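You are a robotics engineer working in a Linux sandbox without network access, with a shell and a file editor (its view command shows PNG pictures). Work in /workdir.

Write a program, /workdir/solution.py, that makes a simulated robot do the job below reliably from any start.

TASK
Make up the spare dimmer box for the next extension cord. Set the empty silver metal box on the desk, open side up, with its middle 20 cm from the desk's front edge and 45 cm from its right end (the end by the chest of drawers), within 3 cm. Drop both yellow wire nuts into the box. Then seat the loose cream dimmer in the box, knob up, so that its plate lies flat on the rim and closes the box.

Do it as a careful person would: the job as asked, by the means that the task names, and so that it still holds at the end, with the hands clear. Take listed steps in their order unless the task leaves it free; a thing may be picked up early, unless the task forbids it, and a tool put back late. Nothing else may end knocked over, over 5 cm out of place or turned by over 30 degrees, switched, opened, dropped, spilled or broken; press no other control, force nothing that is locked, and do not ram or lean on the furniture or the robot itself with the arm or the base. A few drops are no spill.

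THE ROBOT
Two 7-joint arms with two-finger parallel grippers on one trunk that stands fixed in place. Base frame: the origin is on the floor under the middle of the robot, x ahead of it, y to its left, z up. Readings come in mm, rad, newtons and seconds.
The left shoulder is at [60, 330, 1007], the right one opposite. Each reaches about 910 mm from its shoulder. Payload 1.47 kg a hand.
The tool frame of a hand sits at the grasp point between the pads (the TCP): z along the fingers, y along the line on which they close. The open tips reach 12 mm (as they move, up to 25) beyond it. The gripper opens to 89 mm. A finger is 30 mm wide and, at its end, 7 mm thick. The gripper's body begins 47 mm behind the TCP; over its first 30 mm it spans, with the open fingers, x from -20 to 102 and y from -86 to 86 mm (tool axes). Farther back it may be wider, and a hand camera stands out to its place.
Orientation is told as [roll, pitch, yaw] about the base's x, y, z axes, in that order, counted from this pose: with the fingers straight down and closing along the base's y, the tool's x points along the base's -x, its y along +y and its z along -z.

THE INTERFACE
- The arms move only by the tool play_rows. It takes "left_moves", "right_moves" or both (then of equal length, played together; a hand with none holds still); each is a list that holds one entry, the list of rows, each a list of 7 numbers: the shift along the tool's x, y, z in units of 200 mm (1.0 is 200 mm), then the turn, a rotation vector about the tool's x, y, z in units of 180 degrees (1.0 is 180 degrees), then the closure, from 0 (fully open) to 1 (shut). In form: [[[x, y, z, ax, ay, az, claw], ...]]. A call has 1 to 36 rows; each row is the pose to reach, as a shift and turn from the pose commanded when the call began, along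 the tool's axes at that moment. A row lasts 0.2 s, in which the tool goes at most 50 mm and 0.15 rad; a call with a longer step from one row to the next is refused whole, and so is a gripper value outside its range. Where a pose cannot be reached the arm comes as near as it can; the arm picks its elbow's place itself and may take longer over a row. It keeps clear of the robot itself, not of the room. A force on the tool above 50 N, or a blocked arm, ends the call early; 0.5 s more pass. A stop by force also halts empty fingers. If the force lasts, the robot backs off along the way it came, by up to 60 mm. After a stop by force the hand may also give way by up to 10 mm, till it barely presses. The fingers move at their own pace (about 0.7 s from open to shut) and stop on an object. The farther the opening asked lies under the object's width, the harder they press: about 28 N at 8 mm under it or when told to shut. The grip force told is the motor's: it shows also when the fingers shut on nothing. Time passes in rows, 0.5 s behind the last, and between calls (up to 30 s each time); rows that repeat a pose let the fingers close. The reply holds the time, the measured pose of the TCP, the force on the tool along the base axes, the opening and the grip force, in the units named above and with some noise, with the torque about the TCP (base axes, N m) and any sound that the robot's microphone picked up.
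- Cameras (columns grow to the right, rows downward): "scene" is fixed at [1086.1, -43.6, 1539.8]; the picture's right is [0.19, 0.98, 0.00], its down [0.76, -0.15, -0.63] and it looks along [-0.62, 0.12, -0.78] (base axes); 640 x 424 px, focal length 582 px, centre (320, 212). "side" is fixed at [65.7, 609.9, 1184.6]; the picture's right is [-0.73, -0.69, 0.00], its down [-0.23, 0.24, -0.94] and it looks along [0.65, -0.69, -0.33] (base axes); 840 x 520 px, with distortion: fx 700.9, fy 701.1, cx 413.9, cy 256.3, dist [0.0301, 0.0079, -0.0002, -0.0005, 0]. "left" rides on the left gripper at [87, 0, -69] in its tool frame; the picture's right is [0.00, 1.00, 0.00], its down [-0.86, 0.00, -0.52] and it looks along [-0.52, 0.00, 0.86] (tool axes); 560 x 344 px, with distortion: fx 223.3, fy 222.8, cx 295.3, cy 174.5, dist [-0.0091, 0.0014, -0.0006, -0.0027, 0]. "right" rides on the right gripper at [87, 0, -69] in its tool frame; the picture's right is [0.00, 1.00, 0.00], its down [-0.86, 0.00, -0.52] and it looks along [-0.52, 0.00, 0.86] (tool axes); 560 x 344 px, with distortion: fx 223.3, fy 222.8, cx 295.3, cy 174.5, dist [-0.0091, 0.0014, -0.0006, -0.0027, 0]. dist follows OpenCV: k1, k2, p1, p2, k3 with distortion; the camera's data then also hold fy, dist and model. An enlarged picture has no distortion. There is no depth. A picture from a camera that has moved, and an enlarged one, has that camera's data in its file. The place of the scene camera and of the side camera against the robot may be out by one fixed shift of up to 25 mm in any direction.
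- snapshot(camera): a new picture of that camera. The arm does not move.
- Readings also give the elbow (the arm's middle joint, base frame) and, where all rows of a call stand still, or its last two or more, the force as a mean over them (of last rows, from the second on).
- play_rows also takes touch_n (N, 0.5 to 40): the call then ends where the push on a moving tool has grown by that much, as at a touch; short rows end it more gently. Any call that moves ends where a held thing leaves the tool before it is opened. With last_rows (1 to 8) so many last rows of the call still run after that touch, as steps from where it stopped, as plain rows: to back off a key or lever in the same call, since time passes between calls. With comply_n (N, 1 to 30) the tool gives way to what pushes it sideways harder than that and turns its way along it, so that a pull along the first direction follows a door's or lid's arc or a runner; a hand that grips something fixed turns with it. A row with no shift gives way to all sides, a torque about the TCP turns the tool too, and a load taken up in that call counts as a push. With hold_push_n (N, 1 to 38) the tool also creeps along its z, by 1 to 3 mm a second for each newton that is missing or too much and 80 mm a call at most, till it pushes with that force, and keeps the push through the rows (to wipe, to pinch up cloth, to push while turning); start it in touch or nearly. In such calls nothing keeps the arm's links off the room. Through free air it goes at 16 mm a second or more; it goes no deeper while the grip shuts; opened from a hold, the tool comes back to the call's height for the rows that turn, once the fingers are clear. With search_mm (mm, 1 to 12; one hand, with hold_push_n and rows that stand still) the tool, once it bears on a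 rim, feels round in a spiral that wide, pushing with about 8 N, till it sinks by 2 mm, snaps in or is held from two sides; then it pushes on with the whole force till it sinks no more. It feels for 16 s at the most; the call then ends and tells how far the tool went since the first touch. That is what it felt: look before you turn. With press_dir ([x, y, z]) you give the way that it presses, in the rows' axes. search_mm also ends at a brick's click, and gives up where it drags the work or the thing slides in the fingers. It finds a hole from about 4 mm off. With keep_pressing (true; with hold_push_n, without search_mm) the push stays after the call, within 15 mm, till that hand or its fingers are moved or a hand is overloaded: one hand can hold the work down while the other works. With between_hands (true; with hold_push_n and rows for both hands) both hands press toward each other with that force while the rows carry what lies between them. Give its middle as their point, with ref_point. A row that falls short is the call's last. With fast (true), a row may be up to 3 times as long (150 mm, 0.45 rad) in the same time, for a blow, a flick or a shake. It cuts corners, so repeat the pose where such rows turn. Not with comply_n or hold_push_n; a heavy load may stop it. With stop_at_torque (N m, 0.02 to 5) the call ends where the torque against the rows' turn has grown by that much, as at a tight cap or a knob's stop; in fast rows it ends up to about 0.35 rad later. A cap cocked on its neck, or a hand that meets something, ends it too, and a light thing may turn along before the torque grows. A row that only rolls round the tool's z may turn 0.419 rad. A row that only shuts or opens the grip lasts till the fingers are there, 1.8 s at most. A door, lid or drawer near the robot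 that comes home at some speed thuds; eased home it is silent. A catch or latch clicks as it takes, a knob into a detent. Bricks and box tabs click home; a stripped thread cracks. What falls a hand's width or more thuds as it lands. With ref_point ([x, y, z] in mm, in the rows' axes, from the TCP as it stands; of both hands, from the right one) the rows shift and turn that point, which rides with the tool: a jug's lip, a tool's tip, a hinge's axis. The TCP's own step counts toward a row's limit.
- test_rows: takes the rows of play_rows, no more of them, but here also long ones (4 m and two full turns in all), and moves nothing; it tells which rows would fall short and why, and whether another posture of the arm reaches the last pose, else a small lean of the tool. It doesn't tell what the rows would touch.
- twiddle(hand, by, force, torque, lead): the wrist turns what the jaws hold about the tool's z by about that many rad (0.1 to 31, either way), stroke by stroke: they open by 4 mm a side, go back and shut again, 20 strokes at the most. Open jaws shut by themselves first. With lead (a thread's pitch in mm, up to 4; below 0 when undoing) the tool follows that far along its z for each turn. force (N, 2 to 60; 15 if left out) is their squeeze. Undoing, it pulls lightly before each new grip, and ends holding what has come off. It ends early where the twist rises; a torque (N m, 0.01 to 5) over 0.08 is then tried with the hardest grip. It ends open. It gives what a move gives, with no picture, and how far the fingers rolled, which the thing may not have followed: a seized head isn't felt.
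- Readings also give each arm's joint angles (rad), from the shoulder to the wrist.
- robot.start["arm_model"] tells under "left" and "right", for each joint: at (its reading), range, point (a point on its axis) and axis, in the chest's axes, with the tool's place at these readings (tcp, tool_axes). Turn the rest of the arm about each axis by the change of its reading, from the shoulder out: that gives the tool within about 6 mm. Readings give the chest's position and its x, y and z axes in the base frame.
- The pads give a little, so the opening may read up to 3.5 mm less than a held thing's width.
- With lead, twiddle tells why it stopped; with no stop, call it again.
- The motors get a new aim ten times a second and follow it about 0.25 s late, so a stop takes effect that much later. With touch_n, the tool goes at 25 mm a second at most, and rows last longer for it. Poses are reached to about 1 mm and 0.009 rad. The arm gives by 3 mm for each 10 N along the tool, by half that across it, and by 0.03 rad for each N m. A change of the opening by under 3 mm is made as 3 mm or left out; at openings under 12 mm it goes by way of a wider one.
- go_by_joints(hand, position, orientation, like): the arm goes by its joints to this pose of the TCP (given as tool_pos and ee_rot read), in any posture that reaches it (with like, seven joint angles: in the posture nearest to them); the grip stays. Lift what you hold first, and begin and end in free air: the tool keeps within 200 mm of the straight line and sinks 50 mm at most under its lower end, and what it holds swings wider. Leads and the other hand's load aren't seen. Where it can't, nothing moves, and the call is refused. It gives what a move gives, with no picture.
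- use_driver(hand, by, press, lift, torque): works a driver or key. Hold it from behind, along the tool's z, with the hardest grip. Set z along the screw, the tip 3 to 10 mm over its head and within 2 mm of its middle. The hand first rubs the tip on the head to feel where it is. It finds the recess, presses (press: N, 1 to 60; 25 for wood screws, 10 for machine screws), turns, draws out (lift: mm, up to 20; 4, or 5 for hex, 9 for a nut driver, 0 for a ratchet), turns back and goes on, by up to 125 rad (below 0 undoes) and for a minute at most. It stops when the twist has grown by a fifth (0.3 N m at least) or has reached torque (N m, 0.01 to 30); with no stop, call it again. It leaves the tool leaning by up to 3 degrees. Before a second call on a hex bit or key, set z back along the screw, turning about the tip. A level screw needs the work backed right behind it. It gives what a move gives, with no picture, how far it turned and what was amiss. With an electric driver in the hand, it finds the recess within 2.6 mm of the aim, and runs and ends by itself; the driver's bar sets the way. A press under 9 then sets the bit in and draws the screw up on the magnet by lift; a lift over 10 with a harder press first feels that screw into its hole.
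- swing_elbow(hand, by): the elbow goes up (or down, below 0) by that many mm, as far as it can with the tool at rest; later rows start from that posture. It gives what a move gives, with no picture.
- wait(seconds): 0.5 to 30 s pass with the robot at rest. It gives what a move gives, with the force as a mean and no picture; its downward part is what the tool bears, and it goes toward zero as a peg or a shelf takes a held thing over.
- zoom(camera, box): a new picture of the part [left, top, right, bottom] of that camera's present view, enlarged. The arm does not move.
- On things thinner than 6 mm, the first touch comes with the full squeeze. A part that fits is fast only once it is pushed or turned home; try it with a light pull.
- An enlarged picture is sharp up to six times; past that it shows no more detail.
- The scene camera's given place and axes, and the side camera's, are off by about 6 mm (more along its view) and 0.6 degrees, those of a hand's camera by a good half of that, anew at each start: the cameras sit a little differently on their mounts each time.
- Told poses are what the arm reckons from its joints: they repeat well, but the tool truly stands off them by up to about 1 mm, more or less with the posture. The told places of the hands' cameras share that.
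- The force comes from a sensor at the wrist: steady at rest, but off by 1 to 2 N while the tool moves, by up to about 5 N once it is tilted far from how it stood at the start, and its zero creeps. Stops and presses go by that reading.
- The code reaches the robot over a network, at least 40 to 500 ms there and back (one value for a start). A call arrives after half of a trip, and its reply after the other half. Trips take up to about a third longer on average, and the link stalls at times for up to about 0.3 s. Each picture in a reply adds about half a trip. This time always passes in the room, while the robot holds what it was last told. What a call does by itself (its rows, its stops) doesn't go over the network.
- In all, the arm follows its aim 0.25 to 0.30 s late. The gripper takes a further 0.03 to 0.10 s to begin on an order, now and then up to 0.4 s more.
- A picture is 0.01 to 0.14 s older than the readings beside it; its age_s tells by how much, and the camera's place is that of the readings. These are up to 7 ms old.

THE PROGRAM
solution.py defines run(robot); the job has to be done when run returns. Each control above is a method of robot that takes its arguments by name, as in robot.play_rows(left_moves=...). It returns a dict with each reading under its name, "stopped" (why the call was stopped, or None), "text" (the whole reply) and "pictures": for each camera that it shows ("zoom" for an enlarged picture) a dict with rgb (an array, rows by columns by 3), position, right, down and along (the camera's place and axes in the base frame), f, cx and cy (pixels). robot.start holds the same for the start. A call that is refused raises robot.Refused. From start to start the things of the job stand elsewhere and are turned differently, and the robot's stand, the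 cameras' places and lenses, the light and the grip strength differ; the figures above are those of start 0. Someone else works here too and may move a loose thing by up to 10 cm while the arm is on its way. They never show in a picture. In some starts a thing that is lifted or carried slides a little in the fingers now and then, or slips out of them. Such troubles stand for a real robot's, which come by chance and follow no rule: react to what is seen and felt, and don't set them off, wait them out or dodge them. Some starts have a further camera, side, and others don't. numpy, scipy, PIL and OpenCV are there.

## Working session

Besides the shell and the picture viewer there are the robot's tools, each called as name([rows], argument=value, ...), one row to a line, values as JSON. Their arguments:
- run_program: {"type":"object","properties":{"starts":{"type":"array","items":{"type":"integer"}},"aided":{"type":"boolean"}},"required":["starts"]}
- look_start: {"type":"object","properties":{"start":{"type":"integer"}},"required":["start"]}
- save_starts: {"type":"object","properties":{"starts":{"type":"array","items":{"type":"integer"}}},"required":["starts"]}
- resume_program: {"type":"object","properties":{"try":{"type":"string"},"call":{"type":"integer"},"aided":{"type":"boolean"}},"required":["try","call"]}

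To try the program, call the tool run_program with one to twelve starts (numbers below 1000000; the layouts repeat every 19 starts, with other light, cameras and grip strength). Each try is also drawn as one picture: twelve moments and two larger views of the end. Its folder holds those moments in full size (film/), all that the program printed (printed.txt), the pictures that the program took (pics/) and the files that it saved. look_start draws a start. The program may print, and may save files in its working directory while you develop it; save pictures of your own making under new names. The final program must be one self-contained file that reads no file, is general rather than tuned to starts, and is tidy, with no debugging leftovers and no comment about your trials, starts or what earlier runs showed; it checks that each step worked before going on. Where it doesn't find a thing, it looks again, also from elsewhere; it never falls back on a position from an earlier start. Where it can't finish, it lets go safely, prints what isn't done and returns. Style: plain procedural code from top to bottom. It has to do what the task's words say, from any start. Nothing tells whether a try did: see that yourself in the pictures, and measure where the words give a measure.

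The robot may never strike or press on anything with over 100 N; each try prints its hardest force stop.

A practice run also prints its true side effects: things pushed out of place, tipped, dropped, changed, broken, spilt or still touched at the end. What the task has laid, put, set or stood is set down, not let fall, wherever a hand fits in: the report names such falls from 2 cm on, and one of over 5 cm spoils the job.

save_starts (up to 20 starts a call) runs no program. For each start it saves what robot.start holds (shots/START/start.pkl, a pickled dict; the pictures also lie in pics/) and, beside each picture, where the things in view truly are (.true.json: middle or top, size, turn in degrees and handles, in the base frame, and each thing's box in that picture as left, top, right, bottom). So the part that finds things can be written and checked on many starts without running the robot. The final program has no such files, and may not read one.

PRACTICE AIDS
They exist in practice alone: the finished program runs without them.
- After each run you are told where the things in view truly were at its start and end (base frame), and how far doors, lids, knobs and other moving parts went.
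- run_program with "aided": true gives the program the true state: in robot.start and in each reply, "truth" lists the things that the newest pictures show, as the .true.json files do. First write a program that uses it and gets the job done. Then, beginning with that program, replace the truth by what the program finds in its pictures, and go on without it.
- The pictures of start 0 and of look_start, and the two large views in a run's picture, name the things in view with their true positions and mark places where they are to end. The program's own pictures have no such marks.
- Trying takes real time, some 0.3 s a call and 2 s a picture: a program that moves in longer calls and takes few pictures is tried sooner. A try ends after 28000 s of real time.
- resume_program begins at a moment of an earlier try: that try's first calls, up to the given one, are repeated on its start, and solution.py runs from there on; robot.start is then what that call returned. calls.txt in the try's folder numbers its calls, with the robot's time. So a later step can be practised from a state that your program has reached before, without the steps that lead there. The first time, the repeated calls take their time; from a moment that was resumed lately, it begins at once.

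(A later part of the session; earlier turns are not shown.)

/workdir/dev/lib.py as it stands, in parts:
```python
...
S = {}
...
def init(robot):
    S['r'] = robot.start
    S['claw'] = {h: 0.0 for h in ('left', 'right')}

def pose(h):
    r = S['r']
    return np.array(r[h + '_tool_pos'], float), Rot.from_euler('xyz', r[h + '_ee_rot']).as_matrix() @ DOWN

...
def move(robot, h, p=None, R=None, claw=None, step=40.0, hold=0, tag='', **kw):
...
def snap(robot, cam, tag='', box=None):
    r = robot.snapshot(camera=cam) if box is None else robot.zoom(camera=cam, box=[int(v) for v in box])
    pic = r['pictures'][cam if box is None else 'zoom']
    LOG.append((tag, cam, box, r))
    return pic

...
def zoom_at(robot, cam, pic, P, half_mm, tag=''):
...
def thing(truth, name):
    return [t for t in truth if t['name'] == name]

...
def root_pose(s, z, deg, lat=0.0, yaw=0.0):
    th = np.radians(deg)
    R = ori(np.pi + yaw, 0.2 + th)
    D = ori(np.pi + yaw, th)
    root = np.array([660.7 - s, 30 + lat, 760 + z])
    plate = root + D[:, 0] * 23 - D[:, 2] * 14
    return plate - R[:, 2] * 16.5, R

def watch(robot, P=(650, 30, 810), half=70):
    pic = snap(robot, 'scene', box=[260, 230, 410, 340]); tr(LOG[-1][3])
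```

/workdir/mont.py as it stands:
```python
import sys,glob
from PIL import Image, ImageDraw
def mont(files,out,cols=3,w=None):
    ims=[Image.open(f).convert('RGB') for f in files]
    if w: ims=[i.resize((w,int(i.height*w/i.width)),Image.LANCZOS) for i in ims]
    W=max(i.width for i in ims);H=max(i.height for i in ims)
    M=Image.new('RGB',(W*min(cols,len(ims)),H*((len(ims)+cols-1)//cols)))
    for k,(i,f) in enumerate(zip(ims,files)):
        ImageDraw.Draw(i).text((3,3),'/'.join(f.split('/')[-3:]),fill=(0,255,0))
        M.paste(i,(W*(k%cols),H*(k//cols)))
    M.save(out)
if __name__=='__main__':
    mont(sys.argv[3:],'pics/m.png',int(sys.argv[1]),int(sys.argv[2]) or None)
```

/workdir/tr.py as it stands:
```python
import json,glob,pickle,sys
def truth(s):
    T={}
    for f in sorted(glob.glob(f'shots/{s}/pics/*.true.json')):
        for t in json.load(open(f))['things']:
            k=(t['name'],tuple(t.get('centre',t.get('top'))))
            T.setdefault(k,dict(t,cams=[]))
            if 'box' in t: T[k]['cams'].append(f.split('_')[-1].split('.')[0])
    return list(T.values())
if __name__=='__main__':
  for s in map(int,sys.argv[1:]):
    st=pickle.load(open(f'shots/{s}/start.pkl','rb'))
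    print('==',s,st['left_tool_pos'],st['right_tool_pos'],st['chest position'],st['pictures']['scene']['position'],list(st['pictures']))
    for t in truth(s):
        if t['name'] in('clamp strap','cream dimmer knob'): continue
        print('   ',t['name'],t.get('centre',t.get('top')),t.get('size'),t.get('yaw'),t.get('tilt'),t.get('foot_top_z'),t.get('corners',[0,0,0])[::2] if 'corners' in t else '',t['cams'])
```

View /workdir/pics/m.png

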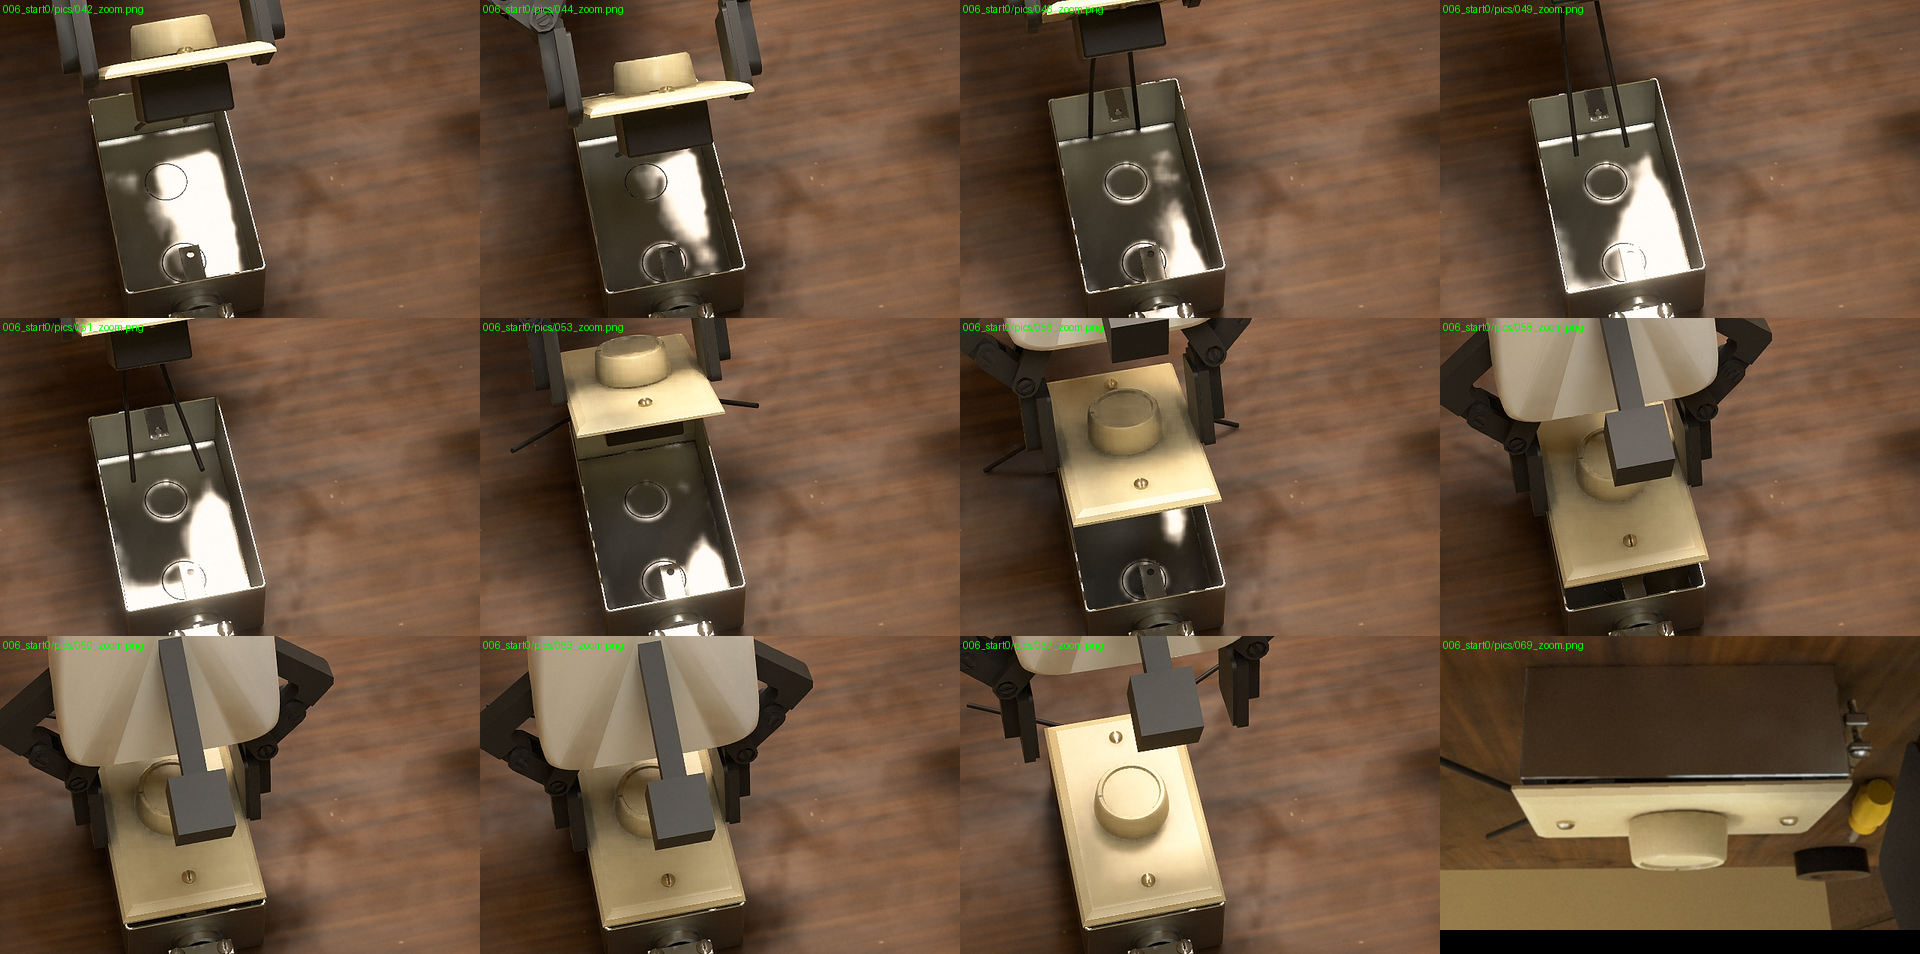

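```bash
cd /workdir; cat > dev/mk.sh <<'EE'
cat dev/lib.py > solution.py; cat >> solution.py <<E

def run(robot):
    init(robot)
    h = 'right'
    S['claw'][h] = 0.35
    for w in $1:
        move(robot, h, *root_pose(*w), step=8, hold=1, tag=str(w))
        watch(robot)
    move(robot, h, *root_pose(23, 22, 0), step=1, touch_n=4)
    watch(robot)
    move(robot, h, claw=0, hold=2)
    move(robot, h, *root_pose(23, 100, 0), step=10, hold=5)
    watch(robot)
    pic = snap(robot, 'left')
    zoom_at(robot, 'left', pic, [660, 30, 800], 55)
    print('x' * 3000)
E
EE
bash dev/mk.sh "[(-15, 105, 55), (45, 105, 55), (60, 100, 55), (50, 80, 55), (40, 64, 50), (32, 55, 35), (26, 46, 20), (23, 38, 8), (23, 31, 0)]"
```

```text
(no output)
```

resume_program(try="005_start0", call=28, aided=true)

```text
start 0: the program ran to its end; ended at 85 s after 25 calls; force stops 0; side effects: none; picture: runs/007_start0/film.png
truly, at the start (base frame, mm): galvanized metal box middle [682.0, 225.0, 780.0], turned -90.0 degrees; desk front strip top [600.0, 450.0, 760.0], turned -90.0 degrees; yellow wire nut middle [677.0, 327.0, 769.0], turned -146.0 degrees; yellow wire nut middle [467.0, -262.0, 769.0], turned 0.0 degrees; cream dimmer middle [652.0, -223.0, 773.0], turned -171.0 degrees; clamp strap middle [682.0, 166.0, 785.0], slid to 0.1 (shut 2.0, open 0.0); cream dimmer knob middle [652.0, -223.0, 794.0], turned to 0.0 degrees (shut 0.0, open 300.0); spare dimmer lead middle [722.0, -201.0, 762.0]; spare dimmer lead middle [725.0, -222.0, 762.0]
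truly, at the end (base frame, mm): galvanized metal box middle [670.0, 30.0, 780.0], turned 0.0 degrees; desk front strip top [600.0, 450.0, 760.0], turned -90.0 degrees; yellow wire nut middle [677.0, 327.0, 769.0], turned -146.0 degrees; yellow wire nut middle [467.0, -262.0, 769.0], turned 0.0 degrees; cream dimmer middle [660.0, 30.0, 795.0], turned 0.0 degrees; cream dimmer knob middle [660.0, 30.0, 816.0], turned to 0.0 degrees (shut 0.0, open 300.0); second plate screw middle [619.0, 30.0, 807.0], turned to 0.0 degrees (shut 1080.0, open 0.0); first plate screw middle [702.0, 30.0, 807.0], turned to -0.0 degrees (shut 1080.0, open 0.0); spare dimmer lead middle [635.0, 11.0, 772.0]; spare dimmer lead middle [634.0, 48.0, 772.0]; near clamp screw middle [729.0, 18.0, 787.0], turned to 0.0 degrees (shut 720.0, open 0.0); far clamp screw middle [729.0, 41.0, 787.0], turned to 0.0 degrees (shut 720.0, open 0.0); clamp strap middle [729.0, 30.0, 785.0], slid to 0.1 (shut 2.0, open 0.0); string light bundle middle [846.0, 38.0, 782.0], turned -78.0 degrees; extension cord middle [820.0, 297.0, 764.0]; short screwdriver middle [790.0, -168.0, 769.0], turned -82.0 degrees
truly, parts that move: clamp strap slides from 2 (shut) to 0 (open) mm: 0.1 at the start, 0.1 to 0.1 on the way, 0.1 at the end; cream dimmer knob turns from 0 (shut) to 300 (open) degrees: 0 at the start, 0 to 0 on the way, 0 at the end; second plate screw turns from 1080 (shut) to 0 (open) degrees: 0 at the start, 0 to 0 on the way, 0 at the end; first plate screw turns from 1080 (shut) to 0 (open) degrees: 0 at the start, 0 to 0 on the way, -0 at the end; far clamp screw turns from 720 (shut) to 0 (open) degrees: 0 at the start, 0 to 0 on the way, 0 at the end; near clamp screw turns from 720 (shut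) to 0 (open) degrees: 0 at the start, 0 to 0 on the way, 0 at the end
xxxxxxxxxxxxxxxxxxxxxxxxxxxxxxxxxxxxxxxxxxxxxxxxxxxxxxxxxxxxxxxxxxxxxxxxxxxxxxxxxxxxxxxxxxxxxxxxxxxxxxxxxxxxxxxxxxxxxxxxxxxxxxxxxxxxxxxxxxxxxxxxxxxxxxxxxxxxxxxxxxxxxxxxxxxxxxxxxxxxxxxxxxxxxxxxxxxxxxxxxxxxxxxxxxxxxxxxxxxxxxxxxxxxxxxxxxxxxxxxxxxxxxxxxxxxxxxxxxxxxxxxxxxxxxxxxxxxxxxxxxxxxxxxxxxxxxxxxxxxxxxxxxxxxxxxxxxxxxxxxxxxxxxxxxxxxxxxxxxxxxxxxxxxxxxxxxxxxxxxxxxxxxxxxxxxxxxxxxxxxxxxxxxxxxxxxxxxxxxxxxxxxxxxxxxxxxxxxxxxxxxxxxxxxxxxxxxxxxxxxxxxxxxxxxxxxxxxxxxxxxxxxxxxxxxxxxxxxxxxxxxxxxxxxxxxxxxxxxxxxxxxxxxxxxxxxxxxxxxxxxxxxxxxxxxxxxxxxxxxxxxxxxxxxxxxxxxxxxxxxxxxxxxxxxxxxxxxxxxxxxxxxxxxxxxxxxxxxxxxxxxxxxxxxxxxxxxxxxxxxxxxxxxxxxxxxxxxxxxxxxxxxxxxxxxxxxxxxxxxxxxxxxxxxxxxxxxxxxxxxxxxxxxxxxxxxxxxxxxxxxxxxxxxxxxxxxxxxxxxxxxxxxxxxxxxxxxxxxxxxxxxxxxxxxxxxxxxxxxxxxxxxxxxxxxxxxxxxxxxxxxxxxxxxxxxxxxxxxxxxxxxxxxxxxxxxxxxxxxxxxxxxxxxxxxxxxxxxxxxxxxxxxxxxxxxxxxxxxxxxxxxxxxxxxxxxxxxxxxxxxxxxxxxxxxxxxxxxxxxxxxxxxxxxxxxxxxxxxxxxxxxxxxxxxxxxxxxxxxxxxxxxxxxxxxxxxxxxxxxxxxxxxxxxxxxxxxxxxxxxxxxxxxxxxxxxxxxxxxxxxxxxxxxxxxxxxxxxxxxxxxxxxxxxxxxxxxxxxxxxxxxxxxxxxxxxxxxxxxxxxxxxxxxxxxxxxxxxxxxxxxxxxxxxxxxxxxxxxxxxxxxxxxxxxxxxxxxxxxxxxxxxxxxxxxxxxxxxxxxxxxxxxxxxxxxxxxxxxxxxxxxxxxxxxxxxxxxxxxxxxxxxxxxxxxxxxxxxxxxxxxxxxxxxxxxxxxxxxxxxxxxxxxxxxxxxxxxxxxxxxxxxxxxxxxxxxxxxxxxxxxxxxxxxxxxxxxxxxxxxxxxxxxxxxxxxxxxxxxxxxxxxxxxxxxxxxxxxxxxxxxxxxxxxxxxxxxxxxxxxxxxxxxxxxxxxxxxxxxxxxxxxxxxxxxxxxxxxxxxxxxxxxxxxxxxxxxxxxxxxxxxxxxxxxxxxxxxxxxxxxxxxxxxxxxxxxxxxxxxxxxxxxxxxxxxxxxxxxxxxxxxxxxxxxxxxxxxxxxxxxxxxxxxxxxxxxxxxxxxxxxxxxxxxxxxxxxxxxxxxxxxxxxxxxxxxxxxxxxxxxxxxxxxxxxxxxxxxxxxxxxxxxxxxxxxxxxxxxxxxxxxxxxxxxxxxxxxxxxxxxxxxxxxxxxxxxxxxxxxxxxxxxxxxxxxxxxxxxxxxxxxxxxxxxxxxxxxxxxxxxxxxxxxxxxxxxxxxxxxxxxxxxxxxxxxxxxxxxxxxxxxxxxxxxxxxxxxxxxxxxxxxxxxxxxxxxxxxxxxxxxxxxxxxxxxxxxxxxxxxxxxxxxxxxxxxxxxxxxxxxxxxxxxxxxxxxxxxxxxxxxxxxxxxxxxxxxxxxxxxxxxxxxxxxxxxxxxxxxxxxxxxxxxxxxxxxxxxxxxxxxxxxxxxxxxxxxxxxxxxxxxxxxxxxxxxxxxxxxxxxxxxxxxxxxxxxxxxxxxxxxxxxxxxxxxxxxxxxxxxxxxxxxxxxxxxxxxxxxxxxxxxxxxxxxxxxxxxxxxxxxxxxxxxxxxxxxxxxxxxxxxxxxxxxxxxxxxxxxxxxxxxxxxxxxxxxxxxxxxxxxxxxxxxxxxxxxxxxxxxxxxxxxxxxxxxxxxxxxxxxxxxxxxxxxxxxxxxxxxxxxxxxxxxxxxxxxxxxxxxxxxxxxxxxxxxxxxxxxxxxxxxxxxxxxxxxxxxxxxxxxxxxxxxxxxxxxxxxxxxxxxxxxxxxxxxxxxxxxxxxxxxxxxxxxxxxxxxxxxxxxxxxxxxxxxxxxxxxxxxxxxxxxxxxxxxxxxxxxxxxxxxxxxxxxxxxxxxxxxxxxxxxxxxxxxxxxxxxxxxxxxxxxxxxxxxxxxxxxxxxxxxxxxx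xxxxxxxxxxxxxxxxxxxxxxxxxxxxxxxxxxxxxxxxxxxxxxxxxxxxxxxxxxxxxxxxxxxxxxxxxxxxxxxxxxxxxxxxxxxxxxxxxxxxxxxxxxxxxxxxxxxxxxxxxxxxxxxxxxxxxxxxxxxxxxxxxxxxxxxxxxxxxxxxxxxxxxxxxx
```

```bash
cd /workdir; grep -v -e galv -e xxx runs/007_start0/printed.txt | cut -c1-160 | sed 's/\.0\b//g'; python3 mont.py 4 400 $(ls runs/007_start0/pics/*zoom.png | grep -v 000_ | tail -12)
```

```text
(-15, 105, 55) t 61.8 [661.9, 29.4, 898.4] [0, 1.162, 3.138] F [-1.1, 1, -0.4] o 68.7  []
     cream dimmer [683, 29, 887] 0 55 [833, 941]
     lead [653, 19, 820] [[675, 21, 865], [675, 21, 865], [629, 17, 776], [629, 17, 776]] 865
     lead [653, 39, 820] [[675, 37, 865], [629, 41, 776], [629, 41, 776], [675, 37, 865]] 865
(45, 105, 55) t 64.5 [603, 29.7, 898.2] [-0.002, 1.162, 3.136] F [-1.1, 1.1, -0.5] o 68.7  []
     cream dimmer [625, 30, 887] 0 55 [833, 941]
     lead [610, 19, 816] [[616, 21, 865], [612, 21, 856], [608, 19, 826], [613, 17, 766]] 865
     lead [610, 40, 816] [[616, 37, 865], [613, 43, 766], [608, 40, 826], [612, 37, 856]] 865
(60, 100, 55) t 66.3 [586.9, 30.1, 894.1] [0.018, 1.159, -3.119] F [-1.1, 1, -0.3] o 68.7  []
     cream dimmer [608, 30, 882] 1 55 [828, 937]
     lead [607, 19, 814] [[627, 17, 769], [595, 21, 846], [594, 21, 841], [627, 17, 769]] 860
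     lead [607, 40, 814] [[627, 43, 769], [627, 43, 769], [594, 38, 841], [595, 38, 846]] 860
(50, 80, 55) t 68.2 [597.4, 30.5, 873.3] [-0.007, 1.161, 3.133] F [-1, 1, -0.5] o 68.7  []
     cream dimmer [619, 30, 862] 0 55 [808, 916]
     lead [621, 43, 797] [[655, 50, 764], [655, 50, 764], [604, 39, 821], [605, 39, 826]] 840
     lead [621, 17, 797] [[655, 9, 764], [605, 22, 826], [604, 21, 821], [655, 9, 764]] 840
(40, 64, 50) t 70 [610.1, 29.9, 858.3] [0.002, 1.072, -3.14] F [-1, 1, -0.5] o 68.7  []
     cream dimmer [630, 30, 845] 0 50 [793, 897]
     lead [630, 45, 785] [[667, 55, 764], [667, 55, 764], [611, 39, 800], [612, 38, 805]] 823
     lead [630, 14, 785] [[667, 4, 764], [612, 20, 806], [611, 20, 801], [667, 4, 764]] 823
(32, 55, 35) t 71.8 [627.8, 29.5, 851.5] [-0.007, 0.81, 3.136] F [-0.8, 0.6, -0.6] o 68.7  []
     cream dimmer [644, 29, 833] 0 35 [790, 877]
     lead [633, 13, 781] [[670, 2, 764], [615, 20, 800], [614, 19, 791], [670, 2, 764]] 815
     lead [633, 46, 781] [[670, 57, 764], [670, 57, 764], [614, 40, 791], [615, 38, 800]] 815
(26, 46, 20) t 73.6 [643, 30.2, 840.9] [0, 0.551, 3.14] F [-0.3, 0.5, -0.6] o 68.7  []
     cream dimmer [654, 30, 819] 0 20 [787, 851]
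     lead [635, 47, 778] [[671, 59, 764], [671, 59, 764], [615, 42, 781], [616, 40, 790]] 806
     lead [635, 12, 778] [[672, 0, 764], [616, 20, 790], [615, 17, 781], [672, 0, 764]] 806
(23, 38, 8) t 75.2 [653.4, 30.1, 829.9] [0.007, 0.339, -3.138] F [-0.1, 0.3, -0.7] o 68.7  []
     cream dimmer [659, 30, 806] 0 8 [786, 827]
     lead [635, 47, 775] [[671, 59, 764], [671, 59, 764], [614, 43, 777], [616, 39, 786]] 797
     lead [635, 12, 775] [[672, 0, 764], [616, 19, 787], [614, 16, 777], [672, 0, 764]] 798
(23, 31, 0) t 76.8 [656.5, 30.1, 821.6] [-0.005, 0.201, 3.142] F [-0.1, 0.2, -0.6] o 68.7  []
     cream dimmer [660, 30, 797] 0 0 [784, 811]
     lead [634, 48, 773] [[672, 58, 764], [672, 58, 764], [612, 44, 774], [614, 40, 783]] 791
     lead [635, 11, 773] [[672, 0, 764], [614, 19, 783], [612, 15, 774], [672, 0, 764]] 791
 t 79.1 [657.1, 30.4, 819.1] [-0.005, 0.204, 3.142] F [-0.2, 0.4, 0.7] o 68.7 stopped in row 7 (right hand): the force on the tool changed []
     cream dimmer [660, 30, 795] 0 0 [782, 808]
     lead [634, 48, 772] [[672, 58, 764], [672, 58, 764], [611, 44, 773], [614, 40, 781]] 789
     lead [635, 11, 772] [[672, 0, 764], [614, 20, 781], [612, 16, 773], [672, 0, 764]] 789
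 t 80.9 [657.1, 30.4, 819.1] [-0.005, 0.204, 3.142] F [-0.3, 0.3, 0.3] o 88.7  []
 t 84.2 [657.6, 29.6, 889.6] [0.007, 0.196, -3.14] F [0, 0.2, 0.3] o 88.7  []
     cream dimmer [660, 30, 795] 0 0 [782, 808]
     lead [635, 11, 772] [[672, 0, 764], [614, 20, 781], [612, 16, 773], [672, 0, 764]] 789
     lead [634, 48, 772] [[672, 58, 764], [672, 58, 764], [611, 44, 773], [614, 40, 781]] 789
```

View /workdir/pics/m.png

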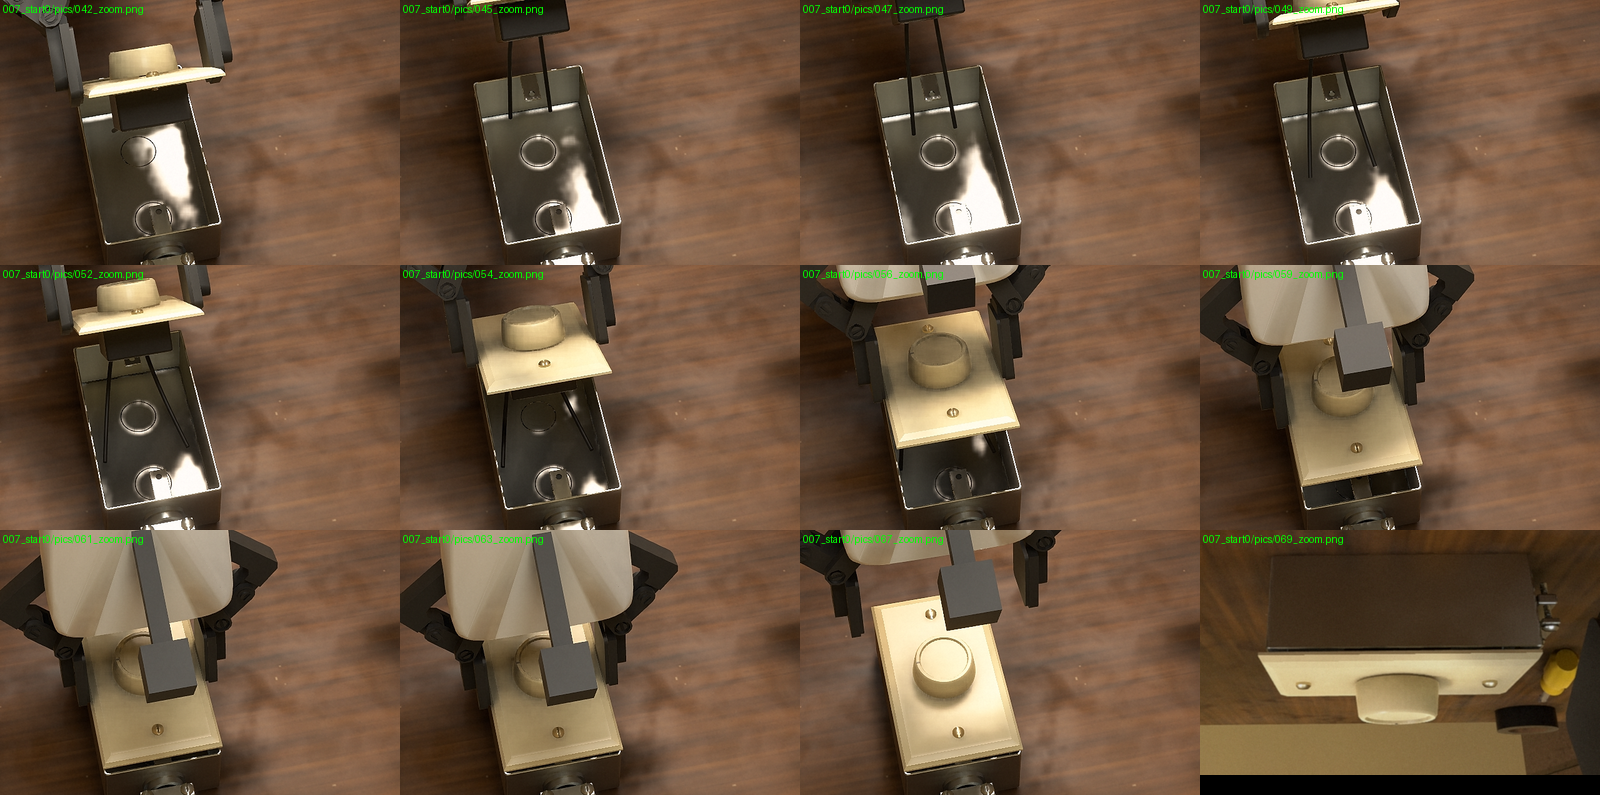

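save_starts(starts=[100,201,302,403,504,605,706,807,908,1009,11110,22211,33312,44413,555514,666615,777716,888817,999918,123456])

```text
shots/100: start.pkl, pics/000_scene.true.json, pics/000_right.true.json, pics/000_left.true.json, pics/000_side.true.json
shots/201: start.pkl, pics/000_scene.true.json, pics/000_right.true.json, pics/000_left.true.json, pics/000_side.true.json
shots/302: start.pkl, pics/000_scene.true.json, pics/000_right.true.json, pics/000_left.true.json, pics/000_side.true.json
shots/403: start.pkl, pics/000_scene.true.json, pics/000_right.true.json, pics/000_left.true.json, pics/000_side.true.json
shots/504: start.pkl, pics/000_scene.true.json, pics/000_right.true.json, pics/000_left.true.json, pics/000_side.true.json
shots/605: start.pkl, pics/000_scene.true.json, pics/000_right.true.json, pics/000_left.true.json, pics/000_side.true.json
shots/706: start.pkl, pics/000_scene.true.json, pics/000_right.true.json, pics/000_left.true.json, pics/000_side.true.json
shots/807: start.pkl, pics/000_scene.true.json, pics/000_right.true.json, pics/000_left.true.json, pics/000_side.true.json
shots/908: start.pkl, pics/000_scene.true.json, pics/000_right.true.json, pics/000_left.true.json, pics/000_side.true.json
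shots/1009: start.pkl, pics/000_scene.true.json, pics/000_right.true.json, pics/000_left.true.json, pics/000_side.true.json
shots/11110: start.pkl, pics/000_scene.true.json, pics/000_right.true.json, pics/000_left.true.json, pics/000_side.true.json
shots/22211: start.pkl, pics/000_scene.true.json, pics/000_right.true.json, pics/000_left.true.json, pics/000_side.true.json
shots/33312: start.pkl, pics/000_scene.true.json, pics/000_right.true.json, pics/000_left.true.json, pics/000_side.true.json
shots/44413: start.pkl, pics/000_scene.true.json, pics/000_right.true.json, pics/000_left.true.json, pics/000_side.true.json
shots/555514: start.pkl, pics/000_scene.true.json, pics/000_right.true.json, pics/000_left.true.json, pics/000_side.true.json
shots/666615: start.pkl, pics/000_scene.true.json, pics/000_right.true.json, pics/000_left.true.json, pics/000_side.true.json
shots/777716: start.pkl, pics/000_scene.true.json, pics/000_right.true.json, pics/000_left.true.json, pics/000_side.true.json
shots/888817: start.pkl, pics/000_scene.true.json, pics/000_right.true.json, pics/000_left.true.json, pics/000_side.true.json
shots/999918: start.pkl, pics/000_scene.true.json, pics/000_right.true.json, pics/000_left.true.json, pics/000_side.true.json
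shots/123456: start.pkl, pics/000_scene.true.json, pics/000_right.true.json, pics/000_left.true.json, pics/000_side.true.json
```

```bash
cd /workdir; cat > dev/cams.py <<'E'
import pickle,glob,numpy as np,sys
sys.path.insert(0,'.');sys.path.insert(0,'dev')
from tr import truth
from lib import *
for s in sorted(int(x.split('/')[1]) for x in glob.glob('shots/*')):
    st=pickle.load(open(f'shots/{s}/start.pkl','rb'));S['r']=st
    o=[]
    for h in('left','right'):
        p,R=pose(h);c=st['pictures'][h]
        o+=[(R.T@(c['position']-p)).round(0),(R.T@c['along']).round(2),c['f'],c['rgb'].shape[:2],c.get('model'),c.get('dist',[0])[0]]
    T=truth(s)
    print(s,*o[:6],o[6],o[8],thing(T,'desk front strip')[0]['top'],thing(T,'galvanized metal box')[0]['yaw'],'side' in st['pictures'],st['left_opening'],round(st['right_ee_rot'][2],2))
E
python3 dev/cams.py; python3 mont.py 5 384 $(for s in 1 2 3 4 5 6 7 8 9 10 100 201 302 403 504 605 706 807 908 1009; do echo shots/$s/pics/000_right.png; done) $(for s in 1 3 8 9 11; do echo shots/$s/pics/000_left.png; done)
```

```text
0 [ 86.   0. -70.] [-0.52 -0.    0.86] 223.3 (344, 560) radial -0.0091 [ 87.  -0. -69.] 223.3 [600.0, 450.0, 760.0] -90.0 True 88.7 0.0
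1 [ 87.  -0. -70.] [-0.52 -0.    0.86] 223.3 (344, 560) radial -0.0091 [ 87.   1. -69.] 223.3 [550.0, 400.0, 760.0] -90.0 True 88.8 -0.0
2 [ 87.   0. -70.] [-0.52  0.    0.86] 223.3 (344, 560) radial -0.0091 [ 86.   0. -69.] 223.3 [600.0, 350.0, 760.0] -90.0 True 88.8 -0.01
3 [ 87.  -0. -70.] [-0.52 -0.    0.86] 223.3 (344, 560) radial -0.0091 [ 86.   1. -69.] 223.3 [550.0, 450.0, 760.0] -90.0 True 88.8 -0.0
4 [ 87.  -1. -70.] [-0.52  0.    0.86] 223.3 (344, 560) radial -0.0091 [ 87.  -0. -69.] 223.3 [600.0, 350.0, 760.0] -90.0 True 88.8 -0.0
5 [ 87.   1. -70.] [-0.52  0.    0.86] 223.3 (344, 560) radial -0.0091 [ 86.  -1. -69.] 223.3 [650.0, 450.0, 760.0] -90.0 True 88.8 -0.0
6 [ 86.  -0. -70.] [-0.52 -0.    0.86] 223.3 (344, 560) radial -0.0091 [ 87.  -0. -69.] 223.3 [600.0, 350.0, 760.0] -90.0 True 88.8 0.0
7 [ 86.   0. -70.] [-0.52  0.    0.86] 223.3 (344, 560) radial -0.0091 [ 88.  -0. -69.] 223.3 [600.0, 400.0, 760.0] -90.0 True 88.8 0.0
8 [ 87.   0. -70.] [-0.52 -0.    0.86] 223.3 (344, 560) radial -0.0091 [ 86.   0. -69.] 223.3 [600.0, 350.0, 760.0] -90.0 True 88.9 0.0
9 [ 86.  -0. -70.] [-0.52  0.    0.86] 223.3 (344, 560) radial -0.0091 [ 87.   0. -69.] 223.3 [600.0, 400.0, 760.0] -90.0 True 88.8 -0.0
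10 [ 87.   0. -70.] [-0.52 -0.    0.86] 223.3 (344, 560) radial -0.0091 [ 86.  -0. -69.] 223.3 [650.0, 400.0, 760.0] -90.0 True 88.8 0.0
11 [ 87.   0. -70.] [-0.52  0.    0.86] 223.3 (344, 560) radial -0.0091 [ 86.  -0. -69.] 223.3 [600.0, 450.0, 760.0] -90.0 True 88.8 0.0
12 [ 87.  -0. -70.] [-0.52 -0.    0.86] 223.3 (344, 560) radial -0.0091 [ 86.   0. -69.] 223.3 [650.0, 450.0, 760.0] -90.0 True 88.8 -0.0
13 [ 87.   1. -70.] [-0.52  0.    0.86] 223.3 (344, 560) radial -0.0091 [ 86.  -1. -69.] 223.3 [650.0, 400.0, 760.0] -90.0 True 88.7 0.0
14 [ 87.   0. -70.] [-0.52  0.    0.86] 223.3 (344, 560) radial -0.0091 [ 86.   0. -69.] 223.3 [650.0, 450.0, 760.0] -90.0 True 88.8 -0.0
15 [ 86.  -0. -70.] [-0.52  0.    0.86] 223.3 (344, 560) radial -0.0091 [ 87.   0. -69.] 223.3 [550.0, 350.0, 760.0] -90.0 True 88.9 0.0
16 [ 86.   0. -70.] [-0.52 -0.    0.86] 223.3 (344, 560) radial -0.0091 [ 86.  -1. -69.] 223.3 [650.0, 450.0, 760.0] -90.0 True 88.7 0.0
17 [ 87.  -1. -70.] [-0.52  0.    0.86] 223.3 (344, 560) radial -0.0091 [ 87.   1. -69.] 223.3 [550.0, 450.0, 760.0] -90.0 True 88.8 0.0
18 [ 87.   0. -70.] [-0.52 -0.    0.86] 223.3 (344, 560) radial -0.0091 [ 86.  -0. -69.] 223.3 [650.0, 400.0, 760.0] -90.0 True 89.0 -0.0
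19 [ 87.  -1. -70.] [-0.52  0.    0.86] 223.3 (344, 560) radial -0.0091 [ 87.   1. -69.] 223.3 [600.0, 450.0, 760.0] -90.0 True 88.8 0.0
100 [ 87.  -1. -70.] [-0.52 -0.    0.86] 223.3 (344, 560) radial -0.0091 [ 87.   1. -69.] 223.3 [650.0, 450.0, 760.0] -90.0 True 88.8 -0.0
201 [ 87.  -0. -70.] [-0.52  0.    0.86] 223.3 (344, 560) radial -0.0091 [ 87.   1. -69.] 223.3 [600.0, 450.0, 760.0] -90.0 True 88.9 0.0
302 [ 86.  -1. -70.] [-0.52  0.    0.86] 223.3 (344, 560) radial -0.0091 [ 87.   0. -69.] 223.3 [550.0, 450.0, 760.0] -90.0 True 88.9 0.0
403 [ 86.   0. -70.] [-0.52  0.    0.86] 223.3 (344, 560) radial -0.0091 [ 87.  -1. -69.] 223.3 [600.0, 350.0, 760.0] -90.0 True 88.9 -0.0
504 [ 86.   0. -70.] [-0.52 -0.    0.86] 223.3 (344, 560) radial -0.0091 [ 87.  -1. -69.] 223.3 [650.0, 400.0, 760.0] -90.0 True 88.8 -0.0
605 [ 87.   0. -70.] [-0.52  0.    0.86] 223.3 (344, 560) radial -0.0091 [ 86.  -1. -69.] 223.3 [650.0, 450.0, 760.0] -90.0 True 88.7 0.0
706 [ 87.   0. -70.] [-0.52 -0.    0.86] 223.3 (344, 560) radial -0.0091 [ 87.  -1. -69.] 223.3 [550.0, 450.0, 760.0] -90.0 True 88.8 0.0
807 [ 87.   0. -70.] [-0.52 -0.    0.86] 223.3 (344, 560) radial -0.0091 [ 86.   0. -69.] 223.3 [600.0, 400.0, 760.0] -90.0 True 88.8 -0.0
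908 [ 87.   0. -70.] [-0.52  0.    0.86] 223.3 (344, 560) radial -0.0091 [ 86.  -0. -69.] 223.3 [550.0, 350.0, 760.0] -90.0 True 88.8 0.0
1009 [ 87.  -1. -70.] [-0.52 -0.    0.86] 223.3 (344, 560) radial -0.0091 [ 87.   1. -69.] 223.3 [600.0, 350.0, 760.0] -90.0 True 88.8 -0.01
11110 [ 87.  -0. -70.] [-0.52  0.    0.86] 223.3 (344, 560) radial -0.0091 [ 86.   0. -69.] 223.3 [650.0, 450.0, 760.0] -90.0 True 88.8 0.0
22211 [ 87.   1. -70.] [-0.52  0.    0.86] 223.3 (344, 560) radial -0.0091 [ 86.  -1. -69.] 223.3 [600.0, 450.0, 760.0] -90.0 True 88.8 -0.0
33312 [ 87.   1. -70.] [-0.52 -0.    0.86] 223.3 (344, 560) radial -0.0091 [ 86.  -0. -69.] 223.3 [650.0, 450.0, 760.0] -90.0 True 88.8 0.0
44413 [ 86.  -0. -70.] [-0.52  0.    0.86] 223.3 (344, 560) radial -0.0091 [ 88.  -0. -69.] 223.3 [650.0, 400.0, 760.0] -90.0 True 88.9 -0.0
123456 [ 87.   0. -70.] [-0.52  0.    0.86] 223.3 (344, 560) radial -0.0091 [ 87.   0. -69.] 223.3 [650.0, 400.0, 760.0] -90.0 True 88.8 0.0
555514 [ 86.  -1. -70.] [-0.51 -0.    0.86] 223.3 (344, 560) radial -0.0091 [ 88.   0. -69.] 223.3 [600.0, 450.0, 760.0] -90.0 True 88.8 0.0
666615 [ 87.   0. -70.] [-0.52  0.    0.86] 223.3 (344, 560) radial -0.0091 [ 86.   0. -69.] 223.3 [600.0, 450.0, 760.0] -90.0 True 88.9 0.0
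777716 [ 87.  -0. -69.] [-0.52  0.    0.85] 223.3 (344, 560) radial -0.0091 [ 86.   1. -69.] 223.3 [600.0, 350.0, 760.0] -90.0 True 88.7 0.0
888817 [ 87.  -0. -70.] [-0.52 -0.    0.86] 223.3 (344, 560) radial -0.0091 [ 87.   1. -69.] 223.3 [650.0, 450.0, 760.0] -90.0 True 88.7 0.0
999918 [ 87.   0. -69.] [-0.52  0.    0.86] 223.3 (344, 560) radial -0.0091 [ 85.  -0. -67.] 223.3 [650.0, 450.0, 760.0] -90.0 True 89.0 0.0
```

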